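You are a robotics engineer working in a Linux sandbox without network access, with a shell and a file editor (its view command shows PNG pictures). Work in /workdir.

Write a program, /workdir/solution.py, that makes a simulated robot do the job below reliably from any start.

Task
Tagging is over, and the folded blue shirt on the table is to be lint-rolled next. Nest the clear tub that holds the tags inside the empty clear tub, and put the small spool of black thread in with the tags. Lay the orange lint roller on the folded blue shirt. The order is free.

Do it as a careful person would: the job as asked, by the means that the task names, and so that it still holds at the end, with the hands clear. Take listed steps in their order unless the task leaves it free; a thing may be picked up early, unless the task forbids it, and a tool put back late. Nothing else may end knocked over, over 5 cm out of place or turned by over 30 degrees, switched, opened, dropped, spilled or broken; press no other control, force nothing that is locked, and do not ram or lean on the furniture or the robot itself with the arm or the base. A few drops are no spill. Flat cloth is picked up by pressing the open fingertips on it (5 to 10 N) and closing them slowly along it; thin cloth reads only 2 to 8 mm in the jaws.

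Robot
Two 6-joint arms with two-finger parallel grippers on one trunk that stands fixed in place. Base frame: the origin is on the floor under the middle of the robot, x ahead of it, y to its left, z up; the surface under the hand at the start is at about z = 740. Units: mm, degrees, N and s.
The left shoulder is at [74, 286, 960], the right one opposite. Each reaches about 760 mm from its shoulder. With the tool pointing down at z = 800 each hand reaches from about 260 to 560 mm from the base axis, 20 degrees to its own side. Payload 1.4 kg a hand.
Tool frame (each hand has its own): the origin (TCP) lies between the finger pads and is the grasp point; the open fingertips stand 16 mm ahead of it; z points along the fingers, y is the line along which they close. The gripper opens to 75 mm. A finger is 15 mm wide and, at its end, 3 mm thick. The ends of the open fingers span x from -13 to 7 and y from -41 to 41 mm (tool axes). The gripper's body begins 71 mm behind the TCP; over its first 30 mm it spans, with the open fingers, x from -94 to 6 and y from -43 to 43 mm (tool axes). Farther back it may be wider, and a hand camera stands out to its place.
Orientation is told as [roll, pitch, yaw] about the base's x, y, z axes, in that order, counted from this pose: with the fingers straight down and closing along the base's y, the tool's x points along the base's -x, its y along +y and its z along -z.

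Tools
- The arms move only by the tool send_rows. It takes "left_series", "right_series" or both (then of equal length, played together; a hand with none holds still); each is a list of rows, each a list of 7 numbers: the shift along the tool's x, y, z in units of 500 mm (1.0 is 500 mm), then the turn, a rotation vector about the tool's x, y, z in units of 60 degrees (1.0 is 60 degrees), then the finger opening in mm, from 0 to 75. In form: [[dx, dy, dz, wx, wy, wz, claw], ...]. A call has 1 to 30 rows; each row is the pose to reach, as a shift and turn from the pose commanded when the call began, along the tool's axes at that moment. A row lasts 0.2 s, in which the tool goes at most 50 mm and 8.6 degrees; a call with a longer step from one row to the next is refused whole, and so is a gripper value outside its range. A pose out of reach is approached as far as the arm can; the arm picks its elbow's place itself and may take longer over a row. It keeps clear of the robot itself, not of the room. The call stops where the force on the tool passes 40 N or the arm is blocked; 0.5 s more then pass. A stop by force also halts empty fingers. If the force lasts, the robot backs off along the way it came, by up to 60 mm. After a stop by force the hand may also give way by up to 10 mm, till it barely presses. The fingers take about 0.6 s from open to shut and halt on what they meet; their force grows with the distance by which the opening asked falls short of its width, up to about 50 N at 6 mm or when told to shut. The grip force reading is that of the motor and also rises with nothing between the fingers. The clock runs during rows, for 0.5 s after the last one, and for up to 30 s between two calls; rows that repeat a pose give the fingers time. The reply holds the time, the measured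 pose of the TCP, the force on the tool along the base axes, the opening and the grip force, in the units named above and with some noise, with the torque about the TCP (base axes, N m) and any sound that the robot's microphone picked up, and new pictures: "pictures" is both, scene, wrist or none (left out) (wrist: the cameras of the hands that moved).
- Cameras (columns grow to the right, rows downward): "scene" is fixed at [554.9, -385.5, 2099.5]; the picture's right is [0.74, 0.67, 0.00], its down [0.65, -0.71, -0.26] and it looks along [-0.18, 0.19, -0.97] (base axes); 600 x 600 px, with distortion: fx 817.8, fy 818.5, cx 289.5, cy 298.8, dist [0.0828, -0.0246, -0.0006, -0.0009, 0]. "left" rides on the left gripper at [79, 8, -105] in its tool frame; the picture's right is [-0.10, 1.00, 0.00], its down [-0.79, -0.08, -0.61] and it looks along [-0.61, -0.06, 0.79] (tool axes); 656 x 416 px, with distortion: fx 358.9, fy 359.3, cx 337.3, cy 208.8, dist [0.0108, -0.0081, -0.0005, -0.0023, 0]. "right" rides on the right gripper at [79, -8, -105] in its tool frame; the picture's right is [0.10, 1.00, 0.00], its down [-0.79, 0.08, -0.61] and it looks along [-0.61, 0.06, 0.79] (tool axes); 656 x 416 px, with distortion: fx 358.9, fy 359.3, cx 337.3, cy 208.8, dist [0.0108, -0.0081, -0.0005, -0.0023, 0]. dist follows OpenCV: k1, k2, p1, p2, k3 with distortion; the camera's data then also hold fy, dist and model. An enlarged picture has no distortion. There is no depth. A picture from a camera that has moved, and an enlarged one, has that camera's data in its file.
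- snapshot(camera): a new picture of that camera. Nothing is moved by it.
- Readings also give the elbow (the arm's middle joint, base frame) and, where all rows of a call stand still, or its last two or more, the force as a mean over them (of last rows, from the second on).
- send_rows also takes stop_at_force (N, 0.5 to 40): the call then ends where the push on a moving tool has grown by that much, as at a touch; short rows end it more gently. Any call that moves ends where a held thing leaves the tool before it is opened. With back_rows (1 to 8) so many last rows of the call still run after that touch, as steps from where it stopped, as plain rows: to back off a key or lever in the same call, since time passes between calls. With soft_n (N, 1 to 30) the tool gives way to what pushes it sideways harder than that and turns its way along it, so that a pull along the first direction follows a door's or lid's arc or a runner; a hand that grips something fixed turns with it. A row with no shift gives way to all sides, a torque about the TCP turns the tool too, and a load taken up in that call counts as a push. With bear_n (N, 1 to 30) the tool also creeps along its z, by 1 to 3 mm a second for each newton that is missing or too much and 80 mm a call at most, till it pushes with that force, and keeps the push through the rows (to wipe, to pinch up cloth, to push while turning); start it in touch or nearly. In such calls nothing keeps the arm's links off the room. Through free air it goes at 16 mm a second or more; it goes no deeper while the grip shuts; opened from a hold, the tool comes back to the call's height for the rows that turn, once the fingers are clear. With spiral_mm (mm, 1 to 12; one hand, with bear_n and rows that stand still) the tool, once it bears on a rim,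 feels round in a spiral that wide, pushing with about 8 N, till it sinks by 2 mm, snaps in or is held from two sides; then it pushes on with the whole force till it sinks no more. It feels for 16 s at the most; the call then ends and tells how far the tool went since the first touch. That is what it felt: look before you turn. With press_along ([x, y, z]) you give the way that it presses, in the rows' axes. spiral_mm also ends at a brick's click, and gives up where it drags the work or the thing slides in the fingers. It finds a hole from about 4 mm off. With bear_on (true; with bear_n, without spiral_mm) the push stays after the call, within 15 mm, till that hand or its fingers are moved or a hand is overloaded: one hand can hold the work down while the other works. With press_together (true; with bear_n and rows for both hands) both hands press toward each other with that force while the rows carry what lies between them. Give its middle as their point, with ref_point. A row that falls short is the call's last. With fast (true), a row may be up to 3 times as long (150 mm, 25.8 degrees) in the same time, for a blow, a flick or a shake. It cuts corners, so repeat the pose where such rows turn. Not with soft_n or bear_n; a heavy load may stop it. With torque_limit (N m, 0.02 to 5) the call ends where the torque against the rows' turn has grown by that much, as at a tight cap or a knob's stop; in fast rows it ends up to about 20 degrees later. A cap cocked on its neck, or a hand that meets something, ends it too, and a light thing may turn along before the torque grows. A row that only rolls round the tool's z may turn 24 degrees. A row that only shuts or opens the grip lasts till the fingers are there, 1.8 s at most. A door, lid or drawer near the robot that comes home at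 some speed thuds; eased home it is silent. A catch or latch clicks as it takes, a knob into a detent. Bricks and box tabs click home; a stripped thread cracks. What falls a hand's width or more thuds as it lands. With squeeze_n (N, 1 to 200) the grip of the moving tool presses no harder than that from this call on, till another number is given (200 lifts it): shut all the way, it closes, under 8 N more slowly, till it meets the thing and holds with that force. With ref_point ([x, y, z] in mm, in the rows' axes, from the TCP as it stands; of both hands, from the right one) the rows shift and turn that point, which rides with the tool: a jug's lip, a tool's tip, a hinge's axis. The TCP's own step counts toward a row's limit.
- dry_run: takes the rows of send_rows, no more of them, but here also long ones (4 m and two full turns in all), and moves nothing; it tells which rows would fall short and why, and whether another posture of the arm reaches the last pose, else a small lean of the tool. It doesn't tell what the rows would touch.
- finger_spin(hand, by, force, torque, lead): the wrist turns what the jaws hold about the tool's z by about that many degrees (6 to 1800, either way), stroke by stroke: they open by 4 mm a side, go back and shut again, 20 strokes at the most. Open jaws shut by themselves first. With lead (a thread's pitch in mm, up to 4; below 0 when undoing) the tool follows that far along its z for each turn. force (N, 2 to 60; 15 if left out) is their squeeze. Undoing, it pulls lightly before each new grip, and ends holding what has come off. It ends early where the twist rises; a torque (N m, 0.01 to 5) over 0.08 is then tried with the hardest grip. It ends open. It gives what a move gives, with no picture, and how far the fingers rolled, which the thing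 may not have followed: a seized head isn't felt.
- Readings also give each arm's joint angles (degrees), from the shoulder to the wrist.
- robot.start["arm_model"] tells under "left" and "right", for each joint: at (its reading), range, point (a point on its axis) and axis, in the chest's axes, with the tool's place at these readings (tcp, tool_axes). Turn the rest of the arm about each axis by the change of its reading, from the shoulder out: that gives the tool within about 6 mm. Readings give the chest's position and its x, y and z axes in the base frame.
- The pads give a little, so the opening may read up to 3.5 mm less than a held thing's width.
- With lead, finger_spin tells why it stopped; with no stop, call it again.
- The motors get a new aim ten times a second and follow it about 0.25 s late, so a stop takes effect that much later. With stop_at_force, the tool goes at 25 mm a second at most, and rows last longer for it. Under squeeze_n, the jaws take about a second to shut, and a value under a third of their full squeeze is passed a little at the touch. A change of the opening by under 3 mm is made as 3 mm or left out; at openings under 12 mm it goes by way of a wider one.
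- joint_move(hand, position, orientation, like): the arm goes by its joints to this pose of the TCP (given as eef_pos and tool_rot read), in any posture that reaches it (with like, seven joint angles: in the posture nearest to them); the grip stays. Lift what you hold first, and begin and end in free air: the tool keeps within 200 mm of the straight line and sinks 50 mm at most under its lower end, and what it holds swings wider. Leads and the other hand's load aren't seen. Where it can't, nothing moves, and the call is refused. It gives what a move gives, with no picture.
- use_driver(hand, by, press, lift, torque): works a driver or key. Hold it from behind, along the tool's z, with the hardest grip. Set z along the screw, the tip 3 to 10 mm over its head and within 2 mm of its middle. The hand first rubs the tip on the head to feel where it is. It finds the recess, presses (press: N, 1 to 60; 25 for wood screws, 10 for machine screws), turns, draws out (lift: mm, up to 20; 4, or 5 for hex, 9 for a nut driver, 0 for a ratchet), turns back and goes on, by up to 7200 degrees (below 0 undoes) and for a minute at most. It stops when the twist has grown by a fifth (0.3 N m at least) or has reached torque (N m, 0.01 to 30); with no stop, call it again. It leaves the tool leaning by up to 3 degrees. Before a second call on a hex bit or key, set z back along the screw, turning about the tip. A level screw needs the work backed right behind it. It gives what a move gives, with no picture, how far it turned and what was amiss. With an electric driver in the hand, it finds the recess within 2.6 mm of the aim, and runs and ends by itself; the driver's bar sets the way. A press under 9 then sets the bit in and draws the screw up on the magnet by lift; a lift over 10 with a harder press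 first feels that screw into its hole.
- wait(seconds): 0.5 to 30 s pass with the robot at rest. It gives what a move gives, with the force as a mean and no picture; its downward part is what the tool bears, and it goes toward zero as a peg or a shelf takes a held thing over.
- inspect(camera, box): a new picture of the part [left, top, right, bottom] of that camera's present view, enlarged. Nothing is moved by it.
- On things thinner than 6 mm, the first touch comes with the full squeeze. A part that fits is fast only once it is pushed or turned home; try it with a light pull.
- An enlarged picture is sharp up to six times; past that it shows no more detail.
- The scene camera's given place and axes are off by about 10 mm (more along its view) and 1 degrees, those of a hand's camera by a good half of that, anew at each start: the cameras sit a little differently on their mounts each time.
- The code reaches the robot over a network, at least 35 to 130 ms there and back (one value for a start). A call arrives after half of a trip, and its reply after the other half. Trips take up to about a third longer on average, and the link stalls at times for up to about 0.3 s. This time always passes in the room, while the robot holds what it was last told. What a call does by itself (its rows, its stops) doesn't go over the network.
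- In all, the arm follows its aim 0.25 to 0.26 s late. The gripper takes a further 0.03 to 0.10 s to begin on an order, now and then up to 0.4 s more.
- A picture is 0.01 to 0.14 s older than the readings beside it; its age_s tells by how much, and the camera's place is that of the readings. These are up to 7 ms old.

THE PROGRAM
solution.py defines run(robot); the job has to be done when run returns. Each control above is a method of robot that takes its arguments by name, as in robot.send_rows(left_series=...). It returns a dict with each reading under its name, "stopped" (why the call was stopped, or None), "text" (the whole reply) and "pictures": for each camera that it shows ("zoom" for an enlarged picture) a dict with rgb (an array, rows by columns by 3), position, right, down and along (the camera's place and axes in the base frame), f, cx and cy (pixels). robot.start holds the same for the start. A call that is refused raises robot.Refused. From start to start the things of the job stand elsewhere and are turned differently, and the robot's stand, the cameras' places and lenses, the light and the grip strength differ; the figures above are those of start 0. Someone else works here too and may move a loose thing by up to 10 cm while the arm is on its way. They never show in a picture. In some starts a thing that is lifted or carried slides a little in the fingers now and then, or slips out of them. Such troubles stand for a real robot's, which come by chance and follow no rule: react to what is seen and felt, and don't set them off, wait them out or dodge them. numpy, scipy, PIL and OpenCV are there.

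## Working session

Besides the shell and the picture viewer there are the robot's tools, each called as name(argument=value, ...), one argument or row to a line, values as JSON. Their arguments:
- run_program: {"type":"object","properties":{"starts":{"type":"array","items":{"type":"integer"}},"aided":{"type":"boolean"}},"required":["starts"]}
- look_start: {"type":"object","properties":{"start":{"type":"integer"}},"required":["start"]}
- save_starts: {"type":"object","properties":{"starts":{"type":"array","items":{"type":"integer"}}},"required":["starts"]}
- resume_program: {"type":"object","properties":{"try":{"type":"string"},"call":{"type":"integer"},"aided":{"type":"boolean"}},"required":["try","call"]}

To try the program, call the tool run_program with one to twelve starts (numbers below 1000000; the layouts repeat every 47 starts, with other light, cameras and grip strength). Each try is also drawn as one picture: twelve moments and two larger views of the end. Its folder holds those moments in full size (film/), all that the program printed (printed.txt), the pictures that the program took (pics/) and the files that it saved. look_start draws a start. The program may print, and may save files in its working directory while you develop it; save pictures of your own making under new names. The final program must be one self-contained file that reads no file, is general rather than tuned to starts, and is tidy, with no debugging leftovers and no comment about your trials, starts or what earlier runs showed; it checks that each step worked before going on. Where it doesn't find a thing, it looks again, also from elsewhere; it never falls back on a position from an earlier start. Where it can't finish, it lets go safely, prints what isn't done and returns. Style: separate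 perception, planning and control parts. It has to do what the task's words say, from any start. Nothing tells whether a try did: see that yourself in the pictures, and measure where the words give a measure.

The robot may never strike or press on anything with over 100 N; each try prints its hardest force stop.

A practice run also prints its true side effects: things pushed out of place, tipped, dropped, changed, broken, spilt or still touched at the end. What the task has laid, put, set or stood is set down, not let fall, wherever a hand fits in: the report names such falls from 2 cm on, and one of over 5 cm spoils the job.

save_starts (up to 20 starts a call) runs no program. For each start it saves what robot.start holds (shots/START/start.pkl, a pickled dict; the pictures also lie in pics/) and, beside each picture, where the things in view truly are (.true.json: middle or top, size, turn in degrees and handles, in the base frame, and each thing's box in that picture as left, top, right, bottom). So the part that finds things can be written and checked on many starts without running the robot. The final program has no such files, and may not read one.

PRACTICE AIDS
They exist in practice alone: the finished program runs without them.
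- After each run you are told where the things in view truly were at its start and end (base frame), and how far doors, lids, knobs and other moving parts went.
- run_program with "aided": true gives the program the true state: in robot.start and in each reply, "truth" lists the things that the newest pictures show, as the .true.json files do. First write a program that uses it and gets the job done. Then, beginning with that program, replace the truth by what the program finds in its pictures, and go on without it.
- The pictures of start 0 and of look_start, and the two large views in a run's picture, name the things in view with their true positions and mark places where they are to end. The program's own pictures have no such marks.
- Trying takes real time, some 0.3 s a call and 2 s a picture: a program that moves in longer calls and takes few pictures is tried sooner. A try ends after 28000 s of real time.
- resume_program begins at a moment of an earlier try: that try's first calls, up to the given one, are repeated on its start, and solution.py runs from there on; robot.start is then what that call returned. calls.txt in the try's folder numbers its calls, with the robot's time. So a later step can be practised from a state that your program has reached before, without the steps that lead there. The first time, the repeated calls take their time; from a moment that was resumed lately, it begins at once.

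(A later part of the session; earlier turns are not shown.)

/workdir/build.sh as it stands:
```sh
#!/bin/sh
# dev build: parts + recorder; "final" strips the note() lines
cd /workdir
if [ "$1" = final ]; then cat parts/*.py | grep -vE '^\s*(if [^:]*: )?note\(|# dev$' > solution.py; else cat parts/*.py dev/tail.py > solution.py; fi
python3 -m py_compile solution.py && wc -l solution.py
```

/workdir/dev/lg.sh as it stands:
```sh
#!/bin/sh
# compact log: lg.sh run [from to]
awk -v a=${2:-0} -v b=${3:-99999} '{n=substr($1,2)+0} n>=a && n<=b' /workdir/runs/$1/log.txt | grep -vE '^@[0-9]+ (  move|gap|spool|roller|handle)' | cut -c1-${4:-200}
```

```bash
cd /workdir; cat parts/50_plan.py
```

```text
# ======================================================================================
# Planning: room for the hand
# ======================================================================================

@dataclass
class Block:
    """A prism on a rounded rectangle (half x, half y, corner radius); with a `wall` it is hollow."""
    pose: np.ndarray
    outline: tuple
    height: float
    wall: float = np.inf

    def distances(self, points):
        """How far the points lie beside the block, and how far above its top."""
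        local = transform(inverse(self.pose), points)
        beside = rounded_distance(local[..., 0], local[..., 1], *self.outline)
        return np.maximum(beside, -beside - self.wall), local[..., 2] - self.height


def clearance(points, blocks):
    return min((np.maximum(*block.distances(points)).min() for block in blocks), default=np.inf)


def tub_blocks(pose):
    return [Block(pose, Tub.FLANGE_OUT[:3], Tub.HEIGHT, 12.0)]


def spool_blocks(pose):
    radius, top = (Spool.RADIUS, Spool.HALF) if Spool.stands(pose) else (24.0, Spool.RADIUS)
    return [Block(make_pose(position=pose[:3, 3]), (radius,) * 3, top)]


def roller_blocks(pose):
    parts = ((23.0, (47.0, 59.0, 20.0), 47.0), (110.0, (40.0, 15.0, 2.0), 47.0), (171.0, (22.0, 15.0, 8.0), 30.0))
    return [Block(pose @ flat_pose(x, 0.0, 0.0, 0.0), outline, height) for x, outline, height in parts]


def platform_blocks(base):
    return [Block(base @ flat_pose(*Platform.MIDDLE, 0.0, 0.0), (*Platform.HALF, 1.0), Platform.TOP)]


BODIES = {"tag tub": Tub.body(), "empty tub": Tub.body(), "spool": Spool.body(), "roller": Roller.body()}
BLOCKS = {"tag tub": tub_blocks, "empty tub": tub_blocks, "spool": spool_blocks, "roller": roller_blocks}


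def blocks_of(layout, names):
    return [block for name in names if name in layout and name in BLOCKS for block in BLOCKS[name](layout[name])]


HAND_BULK = np.vstack([lattice((50, 25), (43, 21.5), (15, 15)) + [-44, 0, -86],
                       lattice((50, 50), (52, 52), (20, 20)) + [-44, 0, -145],
                       lattice((14, 14), (22, 22), (15, 15)) + [79, 0, -105],
                       lattice((12, 12), (15, 15), (0, 1)) + [38, 0, -96]])


def finger_points(opening):
    return np.vstack([line for side in (-1, 1) for line in finger_lines(opening, side)])


def stand_off(tools):
    """Where the hand takes its last look before a grasp, and where it goes back to after letting go."""
    return drawn_back(tools, 60.0)


# ======================================================================================
# Planning: how each thing is held and where it may go
# ======================================================================================

@dataclass
class Grasp:
    tool: np.ndarray        # the tool's pose in the thing's own frame
    width: float            # of what lies between the pads
    cost: float = 0.0

    def opening(self):
        return self.width + 24.0

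    def holds_at(self, gap):
        return max(1.2, self.width - 9.0) < gap < self.width + 9.0


def tool_pose(position, yaw=0.0, tilt=0.0, lean=0.0, pad=(0.0, 0.0)):
    """A tool pose with the pads' point (x, z) at `position`; `lean` turns about the closing line, `tilt` slants it."""
    rotation = turn([0.0, 0.0, yaw]) @ FINGERS_DOWN @ turn([tilt, 0.0, 0.0]) @ turn([0.0, lean, 0.0])
    return make_pose(rotation, position - rotation @ [pad[0], 0.0, pad[1]])


def lowest_pad_point(lean):
    return FINGER_PAD[np.argmax(FINGER_PAD @ [-np.sin(lean), np.cos(lean)])]


LEANS = rad(np.arange(-40, 41, 8))


def tub_grasps(pose):
    """One wall is pinched across its flange and its ledge, which keeps the tub from swinging in the fingers.

    What lies in a leaning tub has slid to its low end, so a pinch toward the high end costs more.
    """
    slant, depth, grasps = rad(13), 19.0, []
    long_walls = [(side, along, 60.3, 58.0, abs(along) / 15) for side in (-90, 90) for along in (0, -15, 15, -30, 30)]
    short_walls = [(side, 0, 87.3, 31.0, 3.0) for side in (0, 180)]
    for (side, along, out, straight, cost), way, lean in itertools.product(long_walls + short_walls, (1, -1), LEANS):
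        tips = np.array([along, out - depth * np.sin(slant), Tub.HEIGHT - depth * np.cos(slant)])
        tool = tool_pose(tips, (1 - way) * np.pi / 2, way * slant, lean, lowest_pad_point(lean))
        fingers = transform(tool, finger_points(0.0))
        if np.abs(fingers[fingers[:, 2] < Tub.HEIGHT + 4.0, 0]).max() < straight:
            wall = flat_pose(0.0, 0.0, rad(side), 0.0)
            uphill = max(along * (pose @ wall)[2, 0], 0.0)
            grasps.append(Grasp(wall @ tool, 5.5, cost + (lean / rad(20)) ** 2 + uphill))
    return grasps


def spool_grasps(pose):
    if Spool.stands(pose):
        return [Grasp(tool_pose(5.0 * UP, yaw, 0.0, lean, (-3.0, 1.0)), 2 * Spool.RADIUS, (lean / rad(25)) ** 2)
                for yaw, lean in itertools.product(rad(np.arange(0, 360, 15)), LEANS)]
    from_table = inverse(Spool.lying(0.0, 0.0, 0.0, 0.0))
    return [Grasp(from_table @ tool_pose(4.0 * UP, quarter * np.pi / 2, 0.0, lean, lowest_pad_point(lean)),
                  2 * (Spool.HALF if quarter % 2 else Spool.RADIUS), (lean / rad(20)) ** 2 + 2.0 * (quarter % 2))
            for quarter, lean in itertools.product(range(4), LEANS)]


def roller_grasps(_):
    """By the handle if the arm reaches it, else by the fork's band; never by the sticky roll."""
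    grasps, yaws = [], (0.0, np.pi)
    for x, yaw, tilt, lean, depth in itertools.product((94.0, 104.0, 114.0, 124.0), yaws, rad(np.arange(-55, 56, 11)),
                                                       rad(np.arange(-48, 49, 12)), (8.0, 0.0)):
        cost = (tilt / rad(35)) ** 2 + (lean / rad(30)) ** 2 + (x - 94.0) / 20 + (8.0 - depth) / 8
        grasp = Grasp(tool_pose(Roller.on_axis(x, 0.0), yaw, tilt, lean, (-4.0, -depth)), 26.0, cost)
        fingers = transform(grasp.tool, finger_points(grasp.width))
        if fingers[fingers[:, 2] < 50.0, 0].min() > Roller.NECK:
            grasps.append(grasp)
    for index, side, yaw, lean in itertools.product((3, 4, 5, 6), (1, -1), yaws, rad(np.arange(-48, 49, 8))):
        before, at, after = Roller.FORK[index - 1:index + 2] * [1, side]
        tool = tool_pose([*at, 23.0], yaw + np.arctan2(*(after - before)[::-1]), 0.0, lean, lowest_pad_point(lean))
        grasp = Grasp(tool, 5.0, 5.0 + (lean / rad(30)) ** 2)
        fingers = transform(tool, finger_points(grasp.opening()))
        if np.hypot(fingers[:, 0], fingers[:, 2] - Roller.RADIUS).min() > Roller.RADIUS + 4.0:
            grasps.append(grasp)
    return grasps


GRASPS = {"tag tub": tub_grasps, "empty tub": tub_grasps, "spool": spool_grasps, "roller": roller_grasps}


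def resting_pose(name, pose):
    """The thing's pose when it rests at the origin in the way it does now."""
    if name != "spool":
        return np.eye(4)
    return Spool.standing(0.0, 0.0, 0.0) if Spool.stands(pose) else Spool.lying(0.0, 0.0, 0.0, 0.0)


def spool_goals(layout):
    rest = resting_pose("spool", layout["spool"])
    return [(layout["tag tub"] @ flat_pose(x, y, yaw, Tub.TAGS_Z) @ rest, (x / 10) ** 2 + (y / 20) ** 2)
            for x, y, _ in lattice((14, 14), (36, 18), (0, 1)) for yaw in rad(np.arange(0, 360, 15))]


def tub_goals(layout):
    """Just above the seat, where the outer fingertip comes to the lower tub's rim."""
    return [(layout["empty tub"] @ flat_pose(0.0, 0.0, yaw, Tub.NESTED_RISE + 4.5), 0.0) for yaw in (0.0, np.pi)]


def roller_goals(layout):
    shirt, goals = layout["shirt"], []
    for (x, y, _), yaw in itertools.product(lattice((30, 10), (30, 10), (0, 1)), rad(np.arange(0, 360, 10))):
        pose = flat_pose(*(shirt.middle() + [x, y]), yaw, Shirt.TOP) @ flat_pose(-Roller.MIDDLE, 0.0, 0.0, 0.0)
        depth = shirt.depth_of(transform(pose, Roller.FEET)).min()
        if depth > 12.0:
            goals.append((pose, (max(40.0 - depth, 0.0) / 10) ** 2 + (np.hypot(x, y) / 20) ** 2))
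    return goals


def table_goals(name, pose, target, is_bare):
    """Places on the bare table, between the thing and its target, to rest it for another grasp."""
    middle, rest, goals = 0.6 * pose[:2, 3] + 0.4 * target, resting_pose(name, pose), []
    for (x, y, _), yaw in itertools.product(lattice((160, 40), (160, 40), (0, 1)), rad(np.arange(0, 360, 30))):
        goal = flat_pose(*(middle + [x, y]), yaw) @ rest
        if is_bare(transform(goal, BODIES[name])).all():
            goals.append((goal, (np.hypot(x, y) / 80) ** 2))
    return goals


def nearby_goals(name, home, platform, is_bare):
    """Places clear of the platform that the thing can be slid to; if at all possible it stays near its home."""
    goals = []
    for x, y, degrees in lattice((88, 4), (88, 4), (25, 12.5)):
        goal = stepped(home, np.array([x, y, 0.0, 0.0, 0.0, rad(degrees)]))
        body = transform(goal, BODIES[name])
        if 9.0 < (room := clearance(body, platform)) < 35.0 and is_bare(body).mean() > 0.8:
            shift = np.hypot(x, y)
            goals.append((goal, shift / 40 + max(shift - 43.5, 0.0) + (max(24.0 - room, 0.0) / 6) ** 2))
    return goals


# ======================================================================================
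# Planning: moving a thing
# ======================================================================================

@dataclass
class Plan:
    hand: str
    grasp: Grasp
    goal: np.ndarray        # the thing's pose when set down
    path: list              # the tool's poses from above the start to above the goal


class Planner:
    """Chooses hand, grasp, goal and path for one thing among the others."""

    PLATFORM_ROOM = 5.0

    def __init__(self, calibration, layout, name, target, least_margin=3.0):
        self.calibration, self.name, self.least_margin = calibration, name, least_margin
        self.target = blocks_of(layout, [target])
        self.others = blocks_of(layout, set(layout) - {name, target})
        self.platform = platform_blocks(calibration.base())

    def is_caught(self, pose):
        """Whether the thing, lying there, is too near the platform to be lifted."""
        return clearance(transform(pose, BODIES[self.name]), self.platform) < self.PLATFORM_ROOM

    def _reach_cost(self, hand, tools):
        """Grows toward the arm's limits; infinite where the tool can't come to these poses and leave them."""
        lifted = tools.copy()
        lifted[..., 2, 3] += 75.0 if self.target else 45.0
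        margin = self.calibration.margin(hand, [tools, lifted, stand_off(tools)]).min(axis=0)
        return np.where(margin > self.least_margin, (np.maximum(18.0 - margin, 0.0) / 8) ** 2, np.inf)

    def _hand_fits(self, grasp, thing):
        """Whether the open hand can come straight to its grasp of the thing and touch nothing on the way."""
        tool = thing @ grasp.tool
        tools = np.linspace(tool, stand_off(tool), 4)
        fingers, bulk = placed(tools, finger_points(grasp.opening())), placed(tools, HAND_BULK)
        around = self.others + self.platform
        return (fingers[..., 2].min() > TABLE_Z + 3.0 and bulk[..., 2].min() > TABLE_Z + 18.0
                and clearance(bulk, BLOCKS[self.name](thing) + self.target + self.others) > 14.0
                and clearance(bulk, self.platform) > 19.0
                and clearance(fingers, around) > 9.0 and clearance(fingers, self.target) > 3.5)

    def hover(self, hand, tool):
        """A pose over the tool's stand-off that is high enough to swing to, or None."""
        near = stand_off(tool)
        lowest = transform(near, np.vstack([HAND_BULK, finger_points(WIDE_OPEN)]))[:, 2].min()
        inward = unit(np.append(self.calibration.kinematics[hand].base - near[:2, 3], 0.0))
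        for distance in (0.0, 25.0, 50.0, 80.0, -30.0):
            pose = shifted(near, max(TABLE_Z + 120.0 - lowest, 20.0) * UP + distance * inward)
            if self.calibration.margin(hand, pose) > self.least_margin:
                return pose
        return None

    def _lifts(self, points):
        """For the points of hand and load at each step of a way: how high it takes to clear what lies near."""
        lifts = np.maximum(TABLE_Z + 32.0 - points[..., 2].min(axis=1), np.linspace(0.0, 25.0, len(points)))
        for blocks, berth in ((self.others, 35.0), (self.target, 90.0)):
            for beside, above in (block.distances(points) for block in blocks):
                lifts = np.maximum(lifts, np.where(beside < berth, 25.0 - above, 0.0).max(axis=1))
        return maximum_filter1d(lifts, 3, mode="nearest")

    def _keeps_off_platform(self, tools, grasp):
        """Whether hand and load have room on this way; the load may come no nearer than it is at either end."""
        rooms = [clearance(load, self.platform) for load in placed(tools @ inverse(grasp.tool), BODIES[self.name])]
        return (min(rooms) > min(20.0, rooms[0], rooms[-1]) - 1.5
                and clearance(placed(tools, HAND_BULK), self.platform) > 19.0)

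    def _path(self, hand, grasp, start, goal):
        """Tool poses that carry the thing no higher than it takes, in a bow round the platform if need be; or None."""
        for bow in (0.0, 50.0, 100.0):
            things = np.array([start] + legs(start, goal, 22.0, rad(6.0)))
            things[:, 0, 3] += bow * np.sin(np.linspace(0.0, np.pi, len(things)))
            tools = things @ grasp.tool
            lifts = self._lifts(np.concatenate([placed(things, BODIES[self.name]), placed(tools, HAND_BULK),
                                                placed(tools, finger_points(grasp.width))], axis=1))
            if lifts is None:
                break
            tools[:, 2, 3] += lifts
            if self._keeps_off_platform(tools, grasp):
                steady = np.abs(np.diff(self.calibration.kinematics[hand].solve(tools)[0], axis=0)).max() < rad(40)
                in_reach = self.calibration.margin(hand, tools).min() > self.least_margin - 1.0
                return list(tools) if steady and in_reach else None
        return None

    def lookout(self, hand, grasp, tool, view, camera, points):
        """A way from the tool's pose, up and aside, to where its camera sees most of the points past the load."""
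        def merit(shift):
            seen = view.sees(view.project(points, shifted(camera, shift)))
            return seen.mean() - np.linalg.norm(shift[:2]) / 700.0

        load, above = np.vstack([HAND_BULK, transform(inverse(grasp.tool), BODIES[self.name])]), raised(tool, 12.0)
        for shift in sorted(lattice((150, 30), (150, 30), (0, 1)) + 12.0 * UP, key=merit, reverse=True):
            way = np.linspace(above, shifted(tool, shift), 5)
            if (self.calibration.margin(hand, way).min() > self.least_margin and self._keeps_off_platform(way, grasp)
                    and clearance(placed(way, load), self.others) > 20.0
                    and clearance(transform(way[-1], load), self.platform) > 20.0):
                return [above, way[-1]] if shift[:2].any() else []
        return []

    def _goal_costs(self, hand, grasp, start, goals):
        poses, costs = np.array([pose for pose, _ in goals]), np.array([cost for _, cost in goals])
        return self._reach_cost(hand, poses @ grasp.tool) + costs + (angles_to(poses, start) / rad(120)) ** 2

    def free(self, goals):
        """Those goals at which the thing keeps off the others and the platform."""
        return [(pose, cost) for pose, cost in goals
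                if clearance(transform(pose, BODIES[self.name]), self.others) > 10.0 and not self.is_caught(pose)]

    def delivery(self, hand, grasp, start, goals):
        """The best plan that brings the thing, held by this grasp, to one of the goals; or None."""
        costs = self._goal_costs(hand, grasp, start, goals) if goals else np.zeros(0)
        for index in np.argsort(costs)[:min(25, np.isfinite(costs).sum())]:
            goal = goals[index][0]
            path = self._hand_fits(grasp, goal) and self._path(hand, grasp, start, goal)
            if path and self.hover(hand, goal @ grasp.tool) is not None:
                return Plan(hand, grasp, goal, path)
        return None

    def plans(self, start, goals):
        """Ways to bring the thing from where it rests to one of the goals, the best first."""
        grasps, goals = GRASPS[self.name](start), self.free(goals)
        options, tools = [], start @ np.array([grasp.tool for grasp in grasps])
        for hand in HANDS if goals else ():
            costs = self._reach_cost(hand, tools) + [grasp.cost for grasp in grasps]
            likely = np.argsort(costs)[:np.isfinite(costs).sum()]
            for index in itertools.islice((index for index in likely if self._hand_fits(grasps[index], start)), 200):
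                options.append((costs[index] + self._goal_costs(hand, grasps[index], start, goals).min(), hand, index))
        for cost, hand, index in sorted(options):
            if np.isfinite(cost) and self.hover(hand, tools[index]) is not None:
                plan = self.delivery(hand, grasps[index], start, goals)
                if plan:
                    plan.cost = cost  # dev
                    yield plan


class SlidePlanner(Planner):
    """Plans ways on which the thing stays on the table."""

    def _lifts(self, points):
        return np.full(len(points), -1.0) if clearance(points, self.others) > 4.0 else None
```

```bash
cd /workdir; ./build.sh
```

```text
2385 solution.py
```

run_program(
  starts=[6,38,8,11,13,15,17,18],
)

```text
start 6: the program ran to its end; ended at 375 s after 259 calls; force stops 0; side effects: spare tub tipped; spare tub was pushed out of place; picture: runs/013_start6/film.png
truly, at the start (base frame, mm): tag tub middle [341.0, -116.0, 765.0], turned 165.0 degrees; lower plastic tub top [509.0, 107.0, 742.0], turned -161.0 degrees; thread spool middle [295.0, -395.0, 761.0], turned -170.0 degrees; tag tub top [341.0, -116.0, 742.0], turned 165.0 degrees; lint roller middle [516.0, -244.0, 763.0], turned -179.0 degrees; folded blue shirt middle [403.0, -531.0, 742.0], its own corners [[510.0, -487.0, 741.0], [518.0, -539.0, 741.0], [484.0, -443.0, 742.0], [508.0, -588.0, 743.0]], 30% lying open; length of tag string middle [351.0, -56.0, 744.0]; strung black hang tag middle [347.0, -94.0, 747.0], turned -109.0 degrees; bare black tag card middle [333.0, -102.0, 743.0], turned 166.0 degrees; bare black tag card middle [331.0, -107.0, 745.0], turned 165.0 degrees; tag string middle [380.0, -80.0, 746.0];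 strung brown hang tag middle [338.0, -127.0, 747.0], turned 70.0 degrees; bare black tag card middle [326.0, -130.0, 746.0], turned 164.0 degrees; bare black tag card middle [325.0, -132.0, 745.0], turned 168.0 degrees; tag string middle [301.0, -144.0, 748.0]; hank of tag string middle [336.0, -171.0, 753.0]
truly, at the end (base frame, mm): tag tub middle [511.0, 67.0, 771.0], turned -171.0 degrees; lower plastic tub top [491.0, -30.0, 785.0], turned -104.0 degrees; thread spool middle [478.0, 123.0, 769.0], turned -133.0 degrees; tag tub top [511.0, 66.0, 748.0], turned -171.0 degrees; lint roller middle [397.0, -521.0, 766.0], turned 101.0 degrees; folded blue shirt middle [403.0, -531.0, 742.0], its own corners [[510.0, -487.0, 741.0], [518.0, -539.0, 741.0], [484.0, -443.0, 742.0], [508.0, -588.0, 743.0]], 30% lying open; sticky roll middle [313.0, -537.0, 767.0], turned to 124.5 degrees (shut 0.0, open 360.0); shirt button middle [350.0, -539.0, 744.0], turned -81.0 degrees
truly, parts that move: sticky roll turns from 0 (shut) to 360 (open) degrees: -5.9 at the start, -5.9 to 184 on the way, 124.5 at the end; kitchen scale tare button slides from 0 (shut) to 2 (open) mm: -0 at the start, -0 to -0 on the way, -0 at the end
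Trouble: something holds the hand off the roller.
Not done, or not seen to be done: nest the tag tub in the empty tub.
real 1224 s, cpu 196 s

start 38: the program ran to its end; ended at 148 s after 111 calls; force stops 0; side effects: none; picture: runs/013_start38/film.png
truly, at the start (base frame, mm): tag tub middle [466.0, -179.0, 765.0], turned -86.0 degrees; lower plastic tub top [538.0, 119.0, 742.0], turned -148.0 degrees; thread spool middle [321.0, -188.0, 761.0], turned -37.0 degrees; tag tub top [466.0, -179.0, 742.0], turned -86.0 degrees; lint roller middle [704.0, -174.0, 763.0], turned 97.0 degrees; folded blue shirt middle [453.0, -531.0, 742.0], its own corners [[560.0, -487.0, 741.0], [568.0, -539.0, 741.0], [534.0, -443.0, 742.0], [558.0, -588.0, 743.0]], 30% lying open; length of tag string middle [406.0, -189.0, 744.0]; shirt button middle [400.0, -539.0, 744.0], turned -81.0 degrees; strung black hang tag middle [443.0, -181.0, 747.0], turned -1.0 degrees; bare black tag card middle [455.0, -191.0, 743.0], turned -86.0 degrees; bare black tag card middle [461.0, -191.0, 745.0], turned -86.0 degrees; tag string middle [419.0, -154.0, 746.0]; bare black tag card middle [484.0, -189.0, 746.0], turned -87.0 degrees; strung brown hang tag middle [477.0, -178.0, 747.0], turned 179.0 degrees; bare black tag card middle [486.0, -189.0, 745.0], turned -84.0 degrees; tag string middle [505.0, -208.0, 748.0]
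truly, at the end (base frame, mm): tag tub middle [539.0, 120.0, 781.0], turned -149.0 degrees; lower plastic tub top [537.0, 119.0, 742.0], turned -149.0 degrees; thread spool middle [520.0, 118.0, 785.0], turned -97.0 degrees; tag tub top [539.0, 120.0, 758.0], turned -149.0 degrees; lint roller middle [462.0, -532.0, 765.0], turned 97.0 degrees; folded blue shirt middle [453.0, -531.0, 742.0], its own corners [[560.0, -487.0, 741.0], [568.0, -539.0, 741.0], [534.0, -443.0, 742.0], [558.0, -588.0, 743.0]], 30% lying open; sticky roll middle [376.0, -541.0, 767.0], turned to -6.4 degrees (shut 0.0, open 360.0); shirt button middle [400.0, -539.0, 744.0], turned -80.0 degrees; shirt button middle [497.0, -524.0, 746.0], turned -81.0 degrees
truly, parts that move: sticky roll turns from 0 (shut) to 360 (open) degrees: -5.9 at the start, -6.4 to 0.3 on the way, -6.4 at the end
The job is done.
real 515 s, cpu 78 s

start 8: the program ran to its end; ended at 139 s after 109 calls; force stops 0; side effects: none; picture: runs/013_start8/film.png
truly, at the start (base frame, mm): tag tub middle [450.0, -76.0, 765.0], turned 18.0 degrees; lower plastic tub top [343.0, 184.0, 742.0], turned 172.0 degrees; thread spool middle [419.0, -227.0, 761.0], turned 20.0 degrees; tag tub top [450.0, -76.0, 742.0], turned 18.0 degrees; lint roller middle [648.0, -65.0, 763.0], turned 180.0 degrees; folded blue shirt middle [453.0, -481.0, 742.0], its own corners [[560.0, -437.0, 741.0], [568.0, -489.0, 741.0], [534.0, -393.0, 742.0], [558.0, -538.0, 743.0]], 30% lying open; lower plastic tub middle [343.0, 184.0, 765.0], turned 172.0 degrees; hank of tag string middle [424.0, -27.0, 753.0]; tag string middle [438.0, -127.0, 746.0]; strung brown hang tag middle [446.0, -65.0, 747.0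], turned -76.0 degrees; length of tag string middle [474.0, -131.0, 744.0]; tag string middle [468.0, -30.0, 748.0]; bare black tag card middle [455.0, -54.0, 745.0], turned 21.0 degrees; bare black tag card middle [456.0, -56.0, 746.0], turned 17.0 degrees; strung black hang tag middle [457.0, -98.0, 747.0], turned 104.0 degrees; bare black tag card middle [465.0, -84.0, 743.0], turned 19.0 degrees
truly, at the end (base frame, mm): tag tub middle [340.0, 189.0, 781.0], turned -8.0 degrees; lower plastic tub top [341.0, 188.0, 742.0], turned 172.0 degrees; thread spool middle [331.0, 190.0, 785.0], turned 13.0 degrees; tag tub top [340.0, 189.0, 758.0], turned -8.0 degrees; lint roller middle [450.0, -479.0, 766.0], turned 117.0 degrees; folded blue shirt middle [453.0, -481.0, 742.0], its own corners [[560.0, -437.0, 741.0], [568.0, -489.0, 741.0], [534.0, -393.0, 742.0], [558.0, -538.0, 743.0]], 30% lying open; sticky roll middle [374.0, -517.0, 767.0], turned to -18.4 degrees (shut 0.0, open 360.0); hank of tag string middle [338.0, 242.0, 769.0]
truly, parts that move: sticky roll turns from 0 (shut) to 360 (open) degrees: -6 at the start, -18.4 to -6 on the way, -18.4 at the end
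The job is done.
real 497 s, cpu 68 s

start 11: the program ran to its end; ended at 274 s after 197 calls; force stops 0; side effects: spare tub was pushed out of place; picture: runs/013_start11/film.png
truly, at the start (base frame, mm): tag tub middle [367.0, -186.0, 765.0], turned -173.0 degrees; lower plastic tub top [395.0, 166.0, 742.0], turned 159.0 degrees; thread spool middle [330.0, -318.0, 761.0], turned 43.0 degrees; tag tub top [367.0, -186.0, 742.0], turned -173.0 degrees; lint roller middle [627.0, -148.0, 763.0], turned -177.0 degrees; folded blue shirt middle [453.0, -531.0, 742.0], its own corners [[560.0, -487.0, 741.0], [568.0, -539.0, 741.0], [534.0, -443.0, 742.0], [558.0, -588.0, 743.0]], 30% lying open; hank of tag string middle [383.0, -239.0, 753.0]; tag string middle [340.0, -227.0, 748.0]; bare black tag card middle [358.0, -204.0, 746.0], turned -174.0 degrees; bare black tag card middle [358.0, -206.0, 745.0], turned -170.0 degrees; strung brown hang tag middle [368.0, -197.0, 747.0], turned 92.0 degrees; length of tag string middle [354.0, -127.0, 744.0]; bare black tag card middle [355.0, -182.0, 745.0], turned -173.0 degrees; bare black tag card middle [354.0, -176.0, 743.0], turned -172.0 degrees; strung black hang tag middle [364.0, -164.0, 747.0], turned -87.0 degrees; tag string middle [390.0, -138.0, 746.0]
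truly, at the end (base frame, mm): tag tub middle [551.0, 156.0, 781.0], turned 161.0 degrees; lower plastic tub top [551.0, 156.0, 742.0], turned 161.0 degrees; thread spool middle [539.0, 160.0, 785.0], turned -5.0 degrees; tag tub top [551.0, 156.0, 758.0], turned 161.0 degrees; lint roller middle [455.0, -520.0, 766.0], turned 116.0 degrees; folded blue shirt middle [453.0, -531.0, 742.0], its own corners [[560.0, -487.0, 741.0], [568.0, -539.0, 741.0], [534.0, -443.0, 742.0], [558.0, -588.0, 743.0]], 30% lying open; sticky roll middle [378.0, -558.0, 767.0], turned to -14.1 degrees (shut 0.0, open 360.0)
truly, parts that move: sticky roll turns from 0 (shut) to 360 (open) degrees: -5.9 at the start, -14.1 to -5.9 on the way, -14.1 at the end
Trouble: the tag tub isn't seen where it was.
Trouble: the arm has no way on with the tag tub.
Trouble: something holds the hand off the roller.
The job is done.
real 957 s, cpu 136 s

start 13: the program ran to its end; ended at 153 s after 118 calls; force stops 0; side effects: none; picture: runs/013_start13/film.png
truly, at the start (base frame, mm): tag tub middle [450.0, -40.0, 765.0], turned -90.0 degrees; lower plastic tub top [387.0, 183.0, 742.0], turned -156.0 degrees; thread spool middle [307.0, -199.0, 761.0], turned 19.0 degrees; tag tub top [450.0, -40.0, 742.0], turned -90.0 degrees; lint roller middle [554.0, -193.0, 763.0], turned -92.0 degrees; folded blue shirt middle [453.0, -431.0, 742.0], its own corners [[560.0, -387.0, 741.0], [568.0, -439.0, 741.0], [534.0, -343.0, 742.0], [558.0, -488.0, 743.0]], 30% lying open; shirt button middle [400.0, -439.0, 744.0], turned -81.0 degrees; length of tag string middle [390.0, -45.0, 744.0]; bare black tag card middle [438.0, -52.0, 743.0], turned -90.0 degrees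; bare black tag card middle [444.0, -52.0, 745.0], turned -90.0 degrees; shirt button middle [497.0, -424.0, 746.0], turned -81.0 degrees; tag string middle [487.0, -72.0, 748.0]; strung black hang tag middle [427.0, -40.0, 747.0], turned -5.0 degrees; lower plastic tub middle [387.0, 183.0, 765.0], turned -156.0 degrees; bare black tag card middle [467.0, -52.0, 746.0], turned -91.0 degrees; strung brown hang tag middle [461.0, -40.0, 747.0], turned 175.0 degrees
truly, at the end (base frame, mm): tag tub middle [394.0, 188.0, 781.0], turned -156.0 degrees; lower plastic tub top [393.0, 186.0, 742.0], turned -155.0 degrees; thread spool middle [402.0, 191.0, 785.0], turned -55.0 degrees; tag tub top [394.0, 188.0, 758.0], turned -156.0 degrees; lint roller middle [460.0, -425.0, 766.0], turned -98.0 degrees; folded blue shirt middle [453.0, -431.0, 742.0], its own corners [[560.0, -386.0, 741.0], [568.0, -439.0, 741.0], [534.0, -343.0, 742.0], [558.0, -488.0, 743.0]], 30% lying open; shirt button middle [400.0, -440.0, 744.0], turned -81.0 degrees; shirt button middle [497.0, -424.0, 746.0], turned -81.0 degrees; length of tag string middle [365.0, 244.0, 761.0]
truly, parts that move: sticky roll turns from 0 (shut) to 360 (open) degrees: -5.9 at the start, -28.8 to -5.9 on the way, -21.5 at the end; kitchen scale tare button slides from 0 (shut) to 2 (open) mm: -0 at the start, -0 to -0 on the way, -0 at the end
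The job is done.
real 480 s, cpu 71 s

start 15: the program ran to its end; ended at 139 s after 106 calls; force stops 0; side effects: none; picture: runs/013_start15/film.png
truly, at the start (base frame, mm): tag tub middle [509.0, -56.0, 765.0], turned 84.0 degrees; lower plastic tub top [437.0, 162.0, 742.0], turned -65.0 degrees; thread spool middle [352.0, -137.0, 761.0], turned -81.0 degrees; tag tub top [509.0, -56.0, 742.0], turned 84.0 degrees; lint roller middle [510.0, -249.0, 763.0], turned -83.0 degrees; folded blue shirt middle [503.0, -481.0, 742.0], its own corners [[610.0, -437.0, 741.0], [618.0, -489.0, 741.0], [584.0, -393.0, 742.0], [608.0, -538.0, 743.0]], 30% lying open; lower plastic tub middle [437.0, 162.0, 765.0], turned -65.0 degrees; hank of tag string middle [453.0, -60.0, 753.0]; tag string middle [475.0, -21.0, 748.0]; shirt button middle [450.0, -489.0, 744.0], turned -81.0 degrees; sticky roll middle [595.0, -238.0, 763.0], turned to -5.9 degrees (shut 0.0, open 360.0); bare black tag card middle [491.0, -43.0, 745.0], turned 87.0 degrees; bare black tag card middle [493.0, -43.0, 746.0], turned 83.0 degrees; strung brown hang tag middle [498.0, -55.0, 747.0], turned -11.0 degrees; shirt button middle [547.0, -474.0, 746.0], turned -81.0 degrees; bare black tag card middle [522.0, -46.0, 743.0], turned 85.0 degrees
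truly, at the end (base frame, mm): tag tub middle [438.0, 164.0, 781.0], turned 115.0 degrees; lower plastic tub top [437.0, 166.0, 742.0], turned -65.0 degrees; thread spool middle [431.0, 178.0, 785.0], turned -59.0 degrees; tag tub top [438.0, 164.0, 758.0], turned 115.0 degrees; lint roller middle [512.0, -475.0, 766.0], turned -100.0 degrees; folded blue shirt middle [503.0, -481.0, 742.0], its own corners [[610.0, -436.0, 741.0], [618.0, -489.0, 741.0], [584.0, -393.0, 742.0], [608.0, -538.0, 743.0]], 30% lying open; shirt button middle [451.0, -490.0, 744.0], turned -81.0 degrees
truly, parts that move: sticky roll turns from 0 (shut) to 360 (open) degrees: -5.9 at the start, -19.9 to -5.9 on the way, -19.9 at the end
The job is done.
real 505 s, cpu 74 s

start 17: the program ran to its end; ended at 147 s after 116 calls; force stops 0; side effects: none; picture: runs/013_start17/film.png
truly, at the start (base frame, mm): tag tub middle [545.0, -105.0, 765.0], turned 94.0 degrees; lower plastic tub top [465.0, 86.0, 742.0], turned -172.0 degrees; thread spool middle [326.0, -168.0, 761.0], turned -26.0 degrees; tag tub top [545.0, -105.0, 742.0], turned 94.0 degrees; lint roller middle [541.0, -318.0, 763.0], turned -91.0 degrees; folded blue shirt middle [453.0, -531.0, 742.0], its own corners [[560.0, -486.0, 741.0], [568.0, -539.0, 741.0], [534.0, -443.0, 742.0], [558.0, -588.0, 743.0]], 30% lying open; hank of tag string middle [491.0, -117.0, 753.0]; shirt button middle [400.0, -539.0, 744.0], turned -81.0 degrees; tag string middle [506.0, -77.0, 748.0]; strung brown hang tag middle [534.0, -106.0, 747.0], turned -1.0 degrees; lower plastic tub middle [465.0, 86.0, 765.0], turned -172.0 degrees; bare black tag card middle [527.0, -95.0, 746.0], turned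 93.0 degrees; bare black tag card middle [526.0, -95.0, 743.0], turned 94.0 degrees; shirt button middle [497.0, -524.0, 746.0], turned -81.0 degrees; bare black tag card middle [556.0, -93.0, 743.0], turned 94.0 degrees; strung black hang tag middle [568.0, -104.0, 747.0], turned 179.0 degrees
truly, at the end (base frame, mm): tag tub middle [464.0, 84.0, 781.0], turned -174.0 degrees; lower plastic tub top [465.0, 85.0, 742.0], turned -173.0 degrees; thread spool middle [446.0, 82.0, 785.0], turned 72.0 degrees; tag tub top [464.0, 84.0, 758.0], turned -174.0 degrees; lint roller middle [477.0, -539.0, 765.0], turned -99.0 degrees; folded blue shirt middle [453.0, -531.0, 742.0], its own corners [[560.0, -488.0, 741.0], [567.0, -540.0, 741.0], [534.0, -444.0, 742.0], [556.0, -589.0, 743.0]], 29% lying open; shirt button middle [401.0, -540.0, 744.0], turned -81.0 degrees; shirt button middle [495.0, -525.0, 746.0], turned -81.0 degrees
truly, parts that move: sticky roll turns from 0 (shut) to 360 (open) degrees: -5.9 at the start, -100.8 to -5.9 on the way, -100.7 at the end
The job is done.
real 620 s, cpu 72 s

start 18: the program ran to its end; ended at 266 s after 176 calls; force stops 0; side effects: none; picture: runs/013_start18/film.png
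truly, at the start (base frame, mm): tag tub middle [438.0, -91.0, 765.0], turned 87.0 degrees; lower plastic tub top [352.0, 202.0, 742.0], turned -16.0 degrees; thread spool middle [334.0, -340.0, 761.0], turned -95.0 degrees; tag tub top [438.0, -91.0, 742.0], turned 87.0 degrees; lint roller middle [675.0, -83.0, 763.0], turned 169.0 degrees; folded blue shirt middle [453.0, -481.0, 742.0], its own corners [[560.0, -437.0, 741.0], [568.0, -489.0, 741.0], [534.0, -393.0, 742.0], [558.0, -538.0, 743.0]], 30% lying open; lower plastic tub middle [352.0, 202.0, 765.0], turned -16.0 degrees; hank of tag string middle [383.0, -97.0, 753.0]; shirt button middle [400.0, -489.0, 744.0], turned -81.0 degrees; strung brown hang tag middle [427.0, -91.0, 747.0], turned -8.0 degrees; tag string middle [481.0, -122.0, 746.0]; bare black tag card middle [422.0, -79.0, 746.0], turned 86.0 degrees; bare black tag card middle [420.0, -79.0, 745.0], turned 89.0 degrees; strung black hang tag middle [461.0, -92.0, 747.0], turned 173.0 degrees; tag string middle [402.0, -58.0, 748.0]; shirt button middle [497.0, -474.0, 746.0], turned -81.0 degrees
truly, at the end (base frame, mm): tag tub middle [345.0, 203.0, 781.0], turned 165.0 degrees; lower plastic tub top [347.0, 202.0, 742.0], turned -15.0 degrees; thread spool middle [326.0, 203.0, 784.0], turned -8.0 degrees; tag tub top [345.0, 203.0, 758.0], turned 165.0 degrees; lint roller middle [459.0, -472.0, 765.0], turned 104.0 degrees; folded blue shirt middle [453.0, -481.0, 742.0], its own corners [[560.0, -437.0, 741.0], [568.0, -489.0, 741.0], [534.0, -393.0, 742.0], [558.0, -538.0, 743.0]], 30% lying open; sticky roll middle [376.0, -493.0, 767.0], turned to 5.5 degrees (shut 0.0, open 360.0)
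truly, parts that move: sticky roll turns from 0 (shut) to 360 (open) degrees: -5.9 at the start, -5.9 to 7.1 on the way, 5.5 at the end
Not done, or not seen to be done: put the spool in with the tags.
real 724 s, cpu 128 s
```

```bash
cd /workdir; dev/lg.sh 013_start6 0 200 190
```

```text
@11 height [510.0 97.5 740.0] 0.96 1.00 741.6 0.84
@11 height [338.4 -124.1 746.0] 0.96 0.92 745.0 0.85
@11 platform [-1.1 -4.3] -1.03 0.66 0.86 28
@11 tubs (((empty tub) [510.0 96.5] 0.96 1.00) ((tag tub) [338.0 -124.5] 0.95 0.92) ((empty tub tag tub) [338.5 -124.0] 0.84 0.94) ((empty tub) [193.5 360.5] 0.88 0.27) ((empty tub) [178.0 -
@11 look left 0.84 [7.8 22.8 0.2] 6.7 1
@11 look right 0.72 [-17.4 -1.6 -6.1] 6.5 1
@11 layout {empty tub: [509.2 110.0 740.0], tag tub: [341.2 -114.1 740.0], spool: [295.2 -395.1 761.3], roller: [520.1 -328.4 740.0], shirt: [390.7 -532.3]} (False False False)
@11 plan spool right Move False 0.00 28.0 tilt 0.00 [284.0 -404.6 767.3] [338.0 -124.5 769.3] (799.0 819.0 844.0 844.0 844.0)
@13 look right 0.86 [6.8 0.1 7.0] 2.87 2
@13 confirm spool [0.3 -0.3 0.0] 0.10 0.92 1.00
@16 look right 0.68 [-2.4 -0.1 -0.5] 0.19 3
@16 confirm spool [0.0 0.0 0.0] 0.04 0.88 1.00
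@22 look right 0.88 [-0.9 -0.6 -1.0] 0.13 3
@23 lookout [-30.0 0.0 12.0]
@26 look right 0.94 [-1.4 8.4 -6.0] 1.84 3
@26 confirm tag tub [0.5 0.1 0.0] 0.00 0.92 0.73
@29 down [-2.0 -1.3 -4.1] 26.9 (-1.20 0.80 2.30)
@42 tubs (((empty tub) [510.0 96.5] 0.96 1.00) ((tag tub) [338.0 -124.5] 0.95 0.92) ((empty tub tag tub) [338.5 -124.0] 0.84 0.94) ((empty tub) [193.5 355.0] 0.82 0.29))
@42 layout {empty tub: [509.2 110.0 740.0], tag tub: [341.2 -114.1 740.0], spool: [341.0 -116.4 769.3], roller: [520.2 -328.4 740.0], shirt: [390.7 -532.3]} (True False False)
@42 plan tag tub left Nesting False 0.08 5.5 tilt 13.0 [279.0 -113.3 789.1] [510.0 96.5 760.5] (864.0 866.0 866.0 866.0 866.0)
@44 look left 0.71 [1.2 -3.5 9.7] 1.29 2
@44 confirm tag tub [0.3 0.6 0.0] 0.50 0.96 0.54
@45 left hand would fall short: row 2 (row 2: the arm would meet the robot's body; short by 32.0 mm and 0.0 degrees; another posture of the arm reaches the last pose)
@45 plan tag tub left Nesting False 0.24 5.5 tilt 15.2 [278.9 -112.0 789.6] [510.0 96.5 760.5] (864.0 866.0 866.0 866.0 866.0)
@47 look left 0.86 [-1.7 8.3 -7.9] 1.92 3
@47 confirm tag tub [0.0 0.0 0.0] 0.50 0.95 0.54
@50 look left 0.79 [1.4 0.4 1.3] 0.16 4
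@50 confirm tag tub [-0.5 -0.1 0.0] 0.00 0.95 0.54
@58 look left 0.00 [0.0 0.0 0.0] 0.00 4
@58 held [0.3 1.0 0.8] [0.5 -0.1 -0.0] 0.97 0.45
@59 lookout [120.0 90.0 12.0]
@62 look left 0.00 [0.0 0.0 0.0] 0.00 4
@62 held [-0.5 0.6 -0.2] [-1.5 1.6 0.6] 0.97 0.45
@62 confirm empty tub [3.3 2.1 0.0] 1.00 0.51 0.46
@62 tubs (((empty tub) [506.0 118.5] 0.86 0.48))
@62 moved empty tub [-4.0 22.0 0.0]
@63 lookout [120.0 90.0 12.0]
@66 look left 0.00 [0.0 0.0 0.0] 0.00 4
@66 held [-0.6 0.8 -0.7] [-1.3 1.7 0.5] 0.97 0.45
@66 confirm empty tub [-1.4 0.5 0.0] 0.50 0.79 0.71
@68 look left 0.66 [14.0 -17.5 -9.4] 5.3 4
@68 held [-0.9 -0.2 -1.0] [-1.6 2.0 0.2] 0.98 0.45
@70 down [8.0 -1.2 9.0] 5.3 (-0.40 -0.10 4.4)
@71 down [8.6 -1.4 7.2] 5.3 (-4.7 1.40 5.3)
@72 look left 0.79 [-9.9 7.4 12.0] 5.5 4
@72 held [0.3 0.7 -1.2] [-0.1 -2.8 0.0] 0.89 0.44
@72 seated True [3.3 8.5 27.1] 7.4
@74 look left 0.83 [-0.5 -1.1 -3.1] 0.57 4
@74 held [0.2 0.5 -0.5] [-0.5 -3.0 0.2] 0.94 0.44
@75 lookout [120.0 90.0 12.0]
@78 look left 0.72 [8.6 -15.6 16.0] 3.1 4
@78 held [0.0 0.6 -0.8] [-0.8 -2.9 0.2] 0.97 0.44
@78 confirm empty tub [3.1 -15.8 0.0] 4.5 0.25 0.73
@78 tubs ()
@79 look scene
@79 confirm empty tub [4.6 -14.7 0.0] 3.5 0.37 0.79
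@79 tubs (((empty tub) [518.5 93.5] 0.96 0.81))
@79 moved empty tub [12.5 -25.0 0.0]
@80 lookout [120.0 90.0 12.0]
@83 look left 0.66 [17.5 -24.6 38.6] 9.4 4
@83 held [-0.1 0.6 -0.9] [-0.9 -2.9 0.1] 0.96 0.44
@83 confirm empty tub [-5.9 -6.2 0.0] 1.50 0.24 0.67
@83 tubs ()
@84 look scene
@84 confirm empty tub [0.0 0.0 0.0] 0.00 0.96 0.79
@86 look left 0.64 [-10.7 63.3 -43.0] 8.8 4
@86 held [-0.3 0.8 -1.0] [-0.4 -2.8 0.1] 0.94 0.44
@89 down [1.7 -1.3 2.4] 5.3 (0.20 -0.40 2.30)
@90 down [3.0 0.1 0.7] 5.3 (-2.60 1.30 3.2)
@91 look left 0.56 [0.0 0.0 0.0] 0.00 4
@91 held [-0.0 0.7 -0.8] [-0.6 -4.0 -0.0] 0.97 0.44
@91 seated True [3.1 0.8 1.2] 0.83
@104 tubs (((tag tub) [512.0 58.5] 0.88 0.69) ((empty tub tag tub) [511.5 57.5] 0.78 0.69) ((empty tub) [193.5 360.5] 0.88 0.27) ((empty tub) [178.0 -577.0] 0.82 0.29))
@104 pair [509.5 56.5 744.3] 4.1 0.73 0.71 [509.4 76.4] 0.68 0.69
@113 tubs (((tag tub) [512.0 58.5] 0.88 0.69) ((empty tub tag tub) [511.5 57.5] 0.77 0.69) ((empty tub) [193.5 360.5] 0.88 0.27) ((empty tub) [178.0 -578.5] 0.82 0.29))
@113 pair [509.6 56.1 744.6] 4.4 0.73 0.71 [509.2 76.4] 0.68 0.69
@115 look right 0.53 [0.0 0.0 0.0] 0.00 4
@115 tubs ()
@117 look right 0.69 [-0.4 2.9 -4.5] 0.22 5
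@117 tubs ()
@119 look right 0.59 [0.0 0.0 0.0] 0.00 5
@119 tubs ()
@121 look right 0.77 [-5.2 5.7 -14.1] 1.82 5
@121 tubs (((empty tub) [189.9 290.6] 0.73 0.31) ((empty tub) [188.4 202.6] 0.80 0.29))
@123 look right 0.73 [1.4 -2.8 12.2] 0.56 5
@123 tubs (((empty tub tag tub) [316.5 -518.8] 0.70 0.52) ((empty tub) [163.5 -581.3] 0.73 0.27))
@125 look right 0.63 [-2.0 -0.8 0.4] 0.57 5
@125 tubs ()
@128 look left 0.84 [1.0 -16.7 -5.3] 3.8 5
@128 tubs ()
@130 look left 0.84 [-2.4 -0.1 -6.9] 0.51 5
@130 tubs (((tag tub) [515.0 44.9] 0.79 0.50))
@132 look left 0.77 [4.7 -10.5 7.6] 2.05 5
@132 tubs (((tag tub) [512.5 58.0] 0.90 0.31))
@134 look left 0.69 [-5.2 4.7 -7.2] 1.30 5
@134 tubs (((tag tub) [515.6 61.2] 0.87 0.33) ((empty tub tag tub) [516.1 61.2] 0.73 0.35) ((empty tub) [180.1 -258.8] 0.73 0.31) ((empty tub) [182.1 -142.8] 0.71 0.31))
@136 look left 0.86 [3.4 -1.7 -10.0] 2.07 5
@136 tubs ()
@138 look left 0.94 [-0.7 -1.5 -5.7] 0.62 5
@138 tubs ()
@139 layout {tag tub: [511.9 72.0 740.0], spool: [476.8 127.9 769.3], roller: [518.6 -328.4 740.0], shirt: [390.7 -532.3]} (True False False)
@139 plan roller right Move False 0.45 26.0 tilt 0.00 [511.3 -252.0 768.4] [307.0 -547.0 744.0] (800.0 801.0 801.0 801.0 801.0)
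@141 look right 0.75 [-2.6 3.7 -5.6] 0.58 5
@141 confirm roller [-12.0 12.0 0.0] 6.0 0.00 0.00
@144 look right 0.58 [-0.5 -2.9 0.3] 0.12 5
@144 confirm roller [12.0 3.0 0.0] 6.0 0.00 0.00
@152 TROUBLE something holds the hand off the roller
@161 tubs (((tag tub) [512.0 58.5] 0.87 0.71) ((empty tub tag tub) [511.5 57.5] 0.78 0.69) ((empty tub) [193.5 353.0] 0.81 0.29) ((empty tub) [178.0 -576.5] 0.82 0.29))
@170 tubs (((tag tub) [512.0 58.5] 0.88 0.69) ((empty tub tag tub) [511.5 57.5] 0.78 0.69) ((empty tub) [193.5 360.5] 0.88 0.27) ((empty tub) [178.0 -577.0] 0.81 0.29))
@172 look right 0.58 [2.0 2.8 4.6] 0.45 5
@172 tubs ()
@174 look right 0.67 [-1.5 0.9 -5.3] 0.38 5
@174 tubs ()
@176 look right 0.61 [0.9 2.9 2.4] 0.70 5
@176 tubs ()
@178 look right 0.73 [-1.2 1.6 -6.4] 0.43 5
@178 tubs (((empty tub) [189.4 278.4] 0.72 0.31) ((empty tub) [187.9 166.4] 0.80 0.29) ((empty tub) [186.4 71.4] 0.82 0.27))
@180 look right 0.73 [0.5 -2.6 5.6] 0.35 5
@180 tubs (((empty tub tag tub) [316.6 -518.3] 0.71 0.52))
@182 look right 0.77 [-0.9 -2.4 -3.5] 0.47 5
@182 tubs ()
@185 look left 0.83 [1.0 -1.2 -0.2] 1.04 5
@185 tubs ()
@187 look left 0.84 [-1.7 1.2 -3.9] 0.25 5
@187 tubs (((tag tub) [515.0 44.8] 0.77 0.48))
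@189 look left 0.77 [4.3 -8.5 7.7] 1.74 5
@189 tubs ()
@191 look left 0.66 [-4.8 5.1 -7.1] 1.38 5
@191 tubs (((tag tub) [515.9 61.0] 0.82 0.38) ((empty tub) [179.9 -264.0] 0.73 0.31) ((empty tub) [181.9 -150.0] 0.71 0.31))
@193 look left 0.87 [1.9 -0.5 -5.4] 1.27 5
@193 tubs ()
@195 look left 0.92 [-0.7 -1.1 -5.4] 0.49 5
@195 tubs ()
@196 layout {tag tub: [511.9 72.0 740.0], spool: [476.7 127.9 769.3], roller: [514.6 -272.0 740.0], shirt: [390.7 -532.3]} (True False False)
@196 plan roller right Move False 0.48 26.0 tilt 0.00 [504.2 -195.6 768.4] [307.0 -547.0 744.0] (800.0 801.0 801.0 801.0 801.0 801.0)
@198 look right 0.66 [-2.4 3.3 -3.9] 0.52 5
@198 confirm roller [-11.4 12.6 0.0] 6.0 0.00 0.00
```

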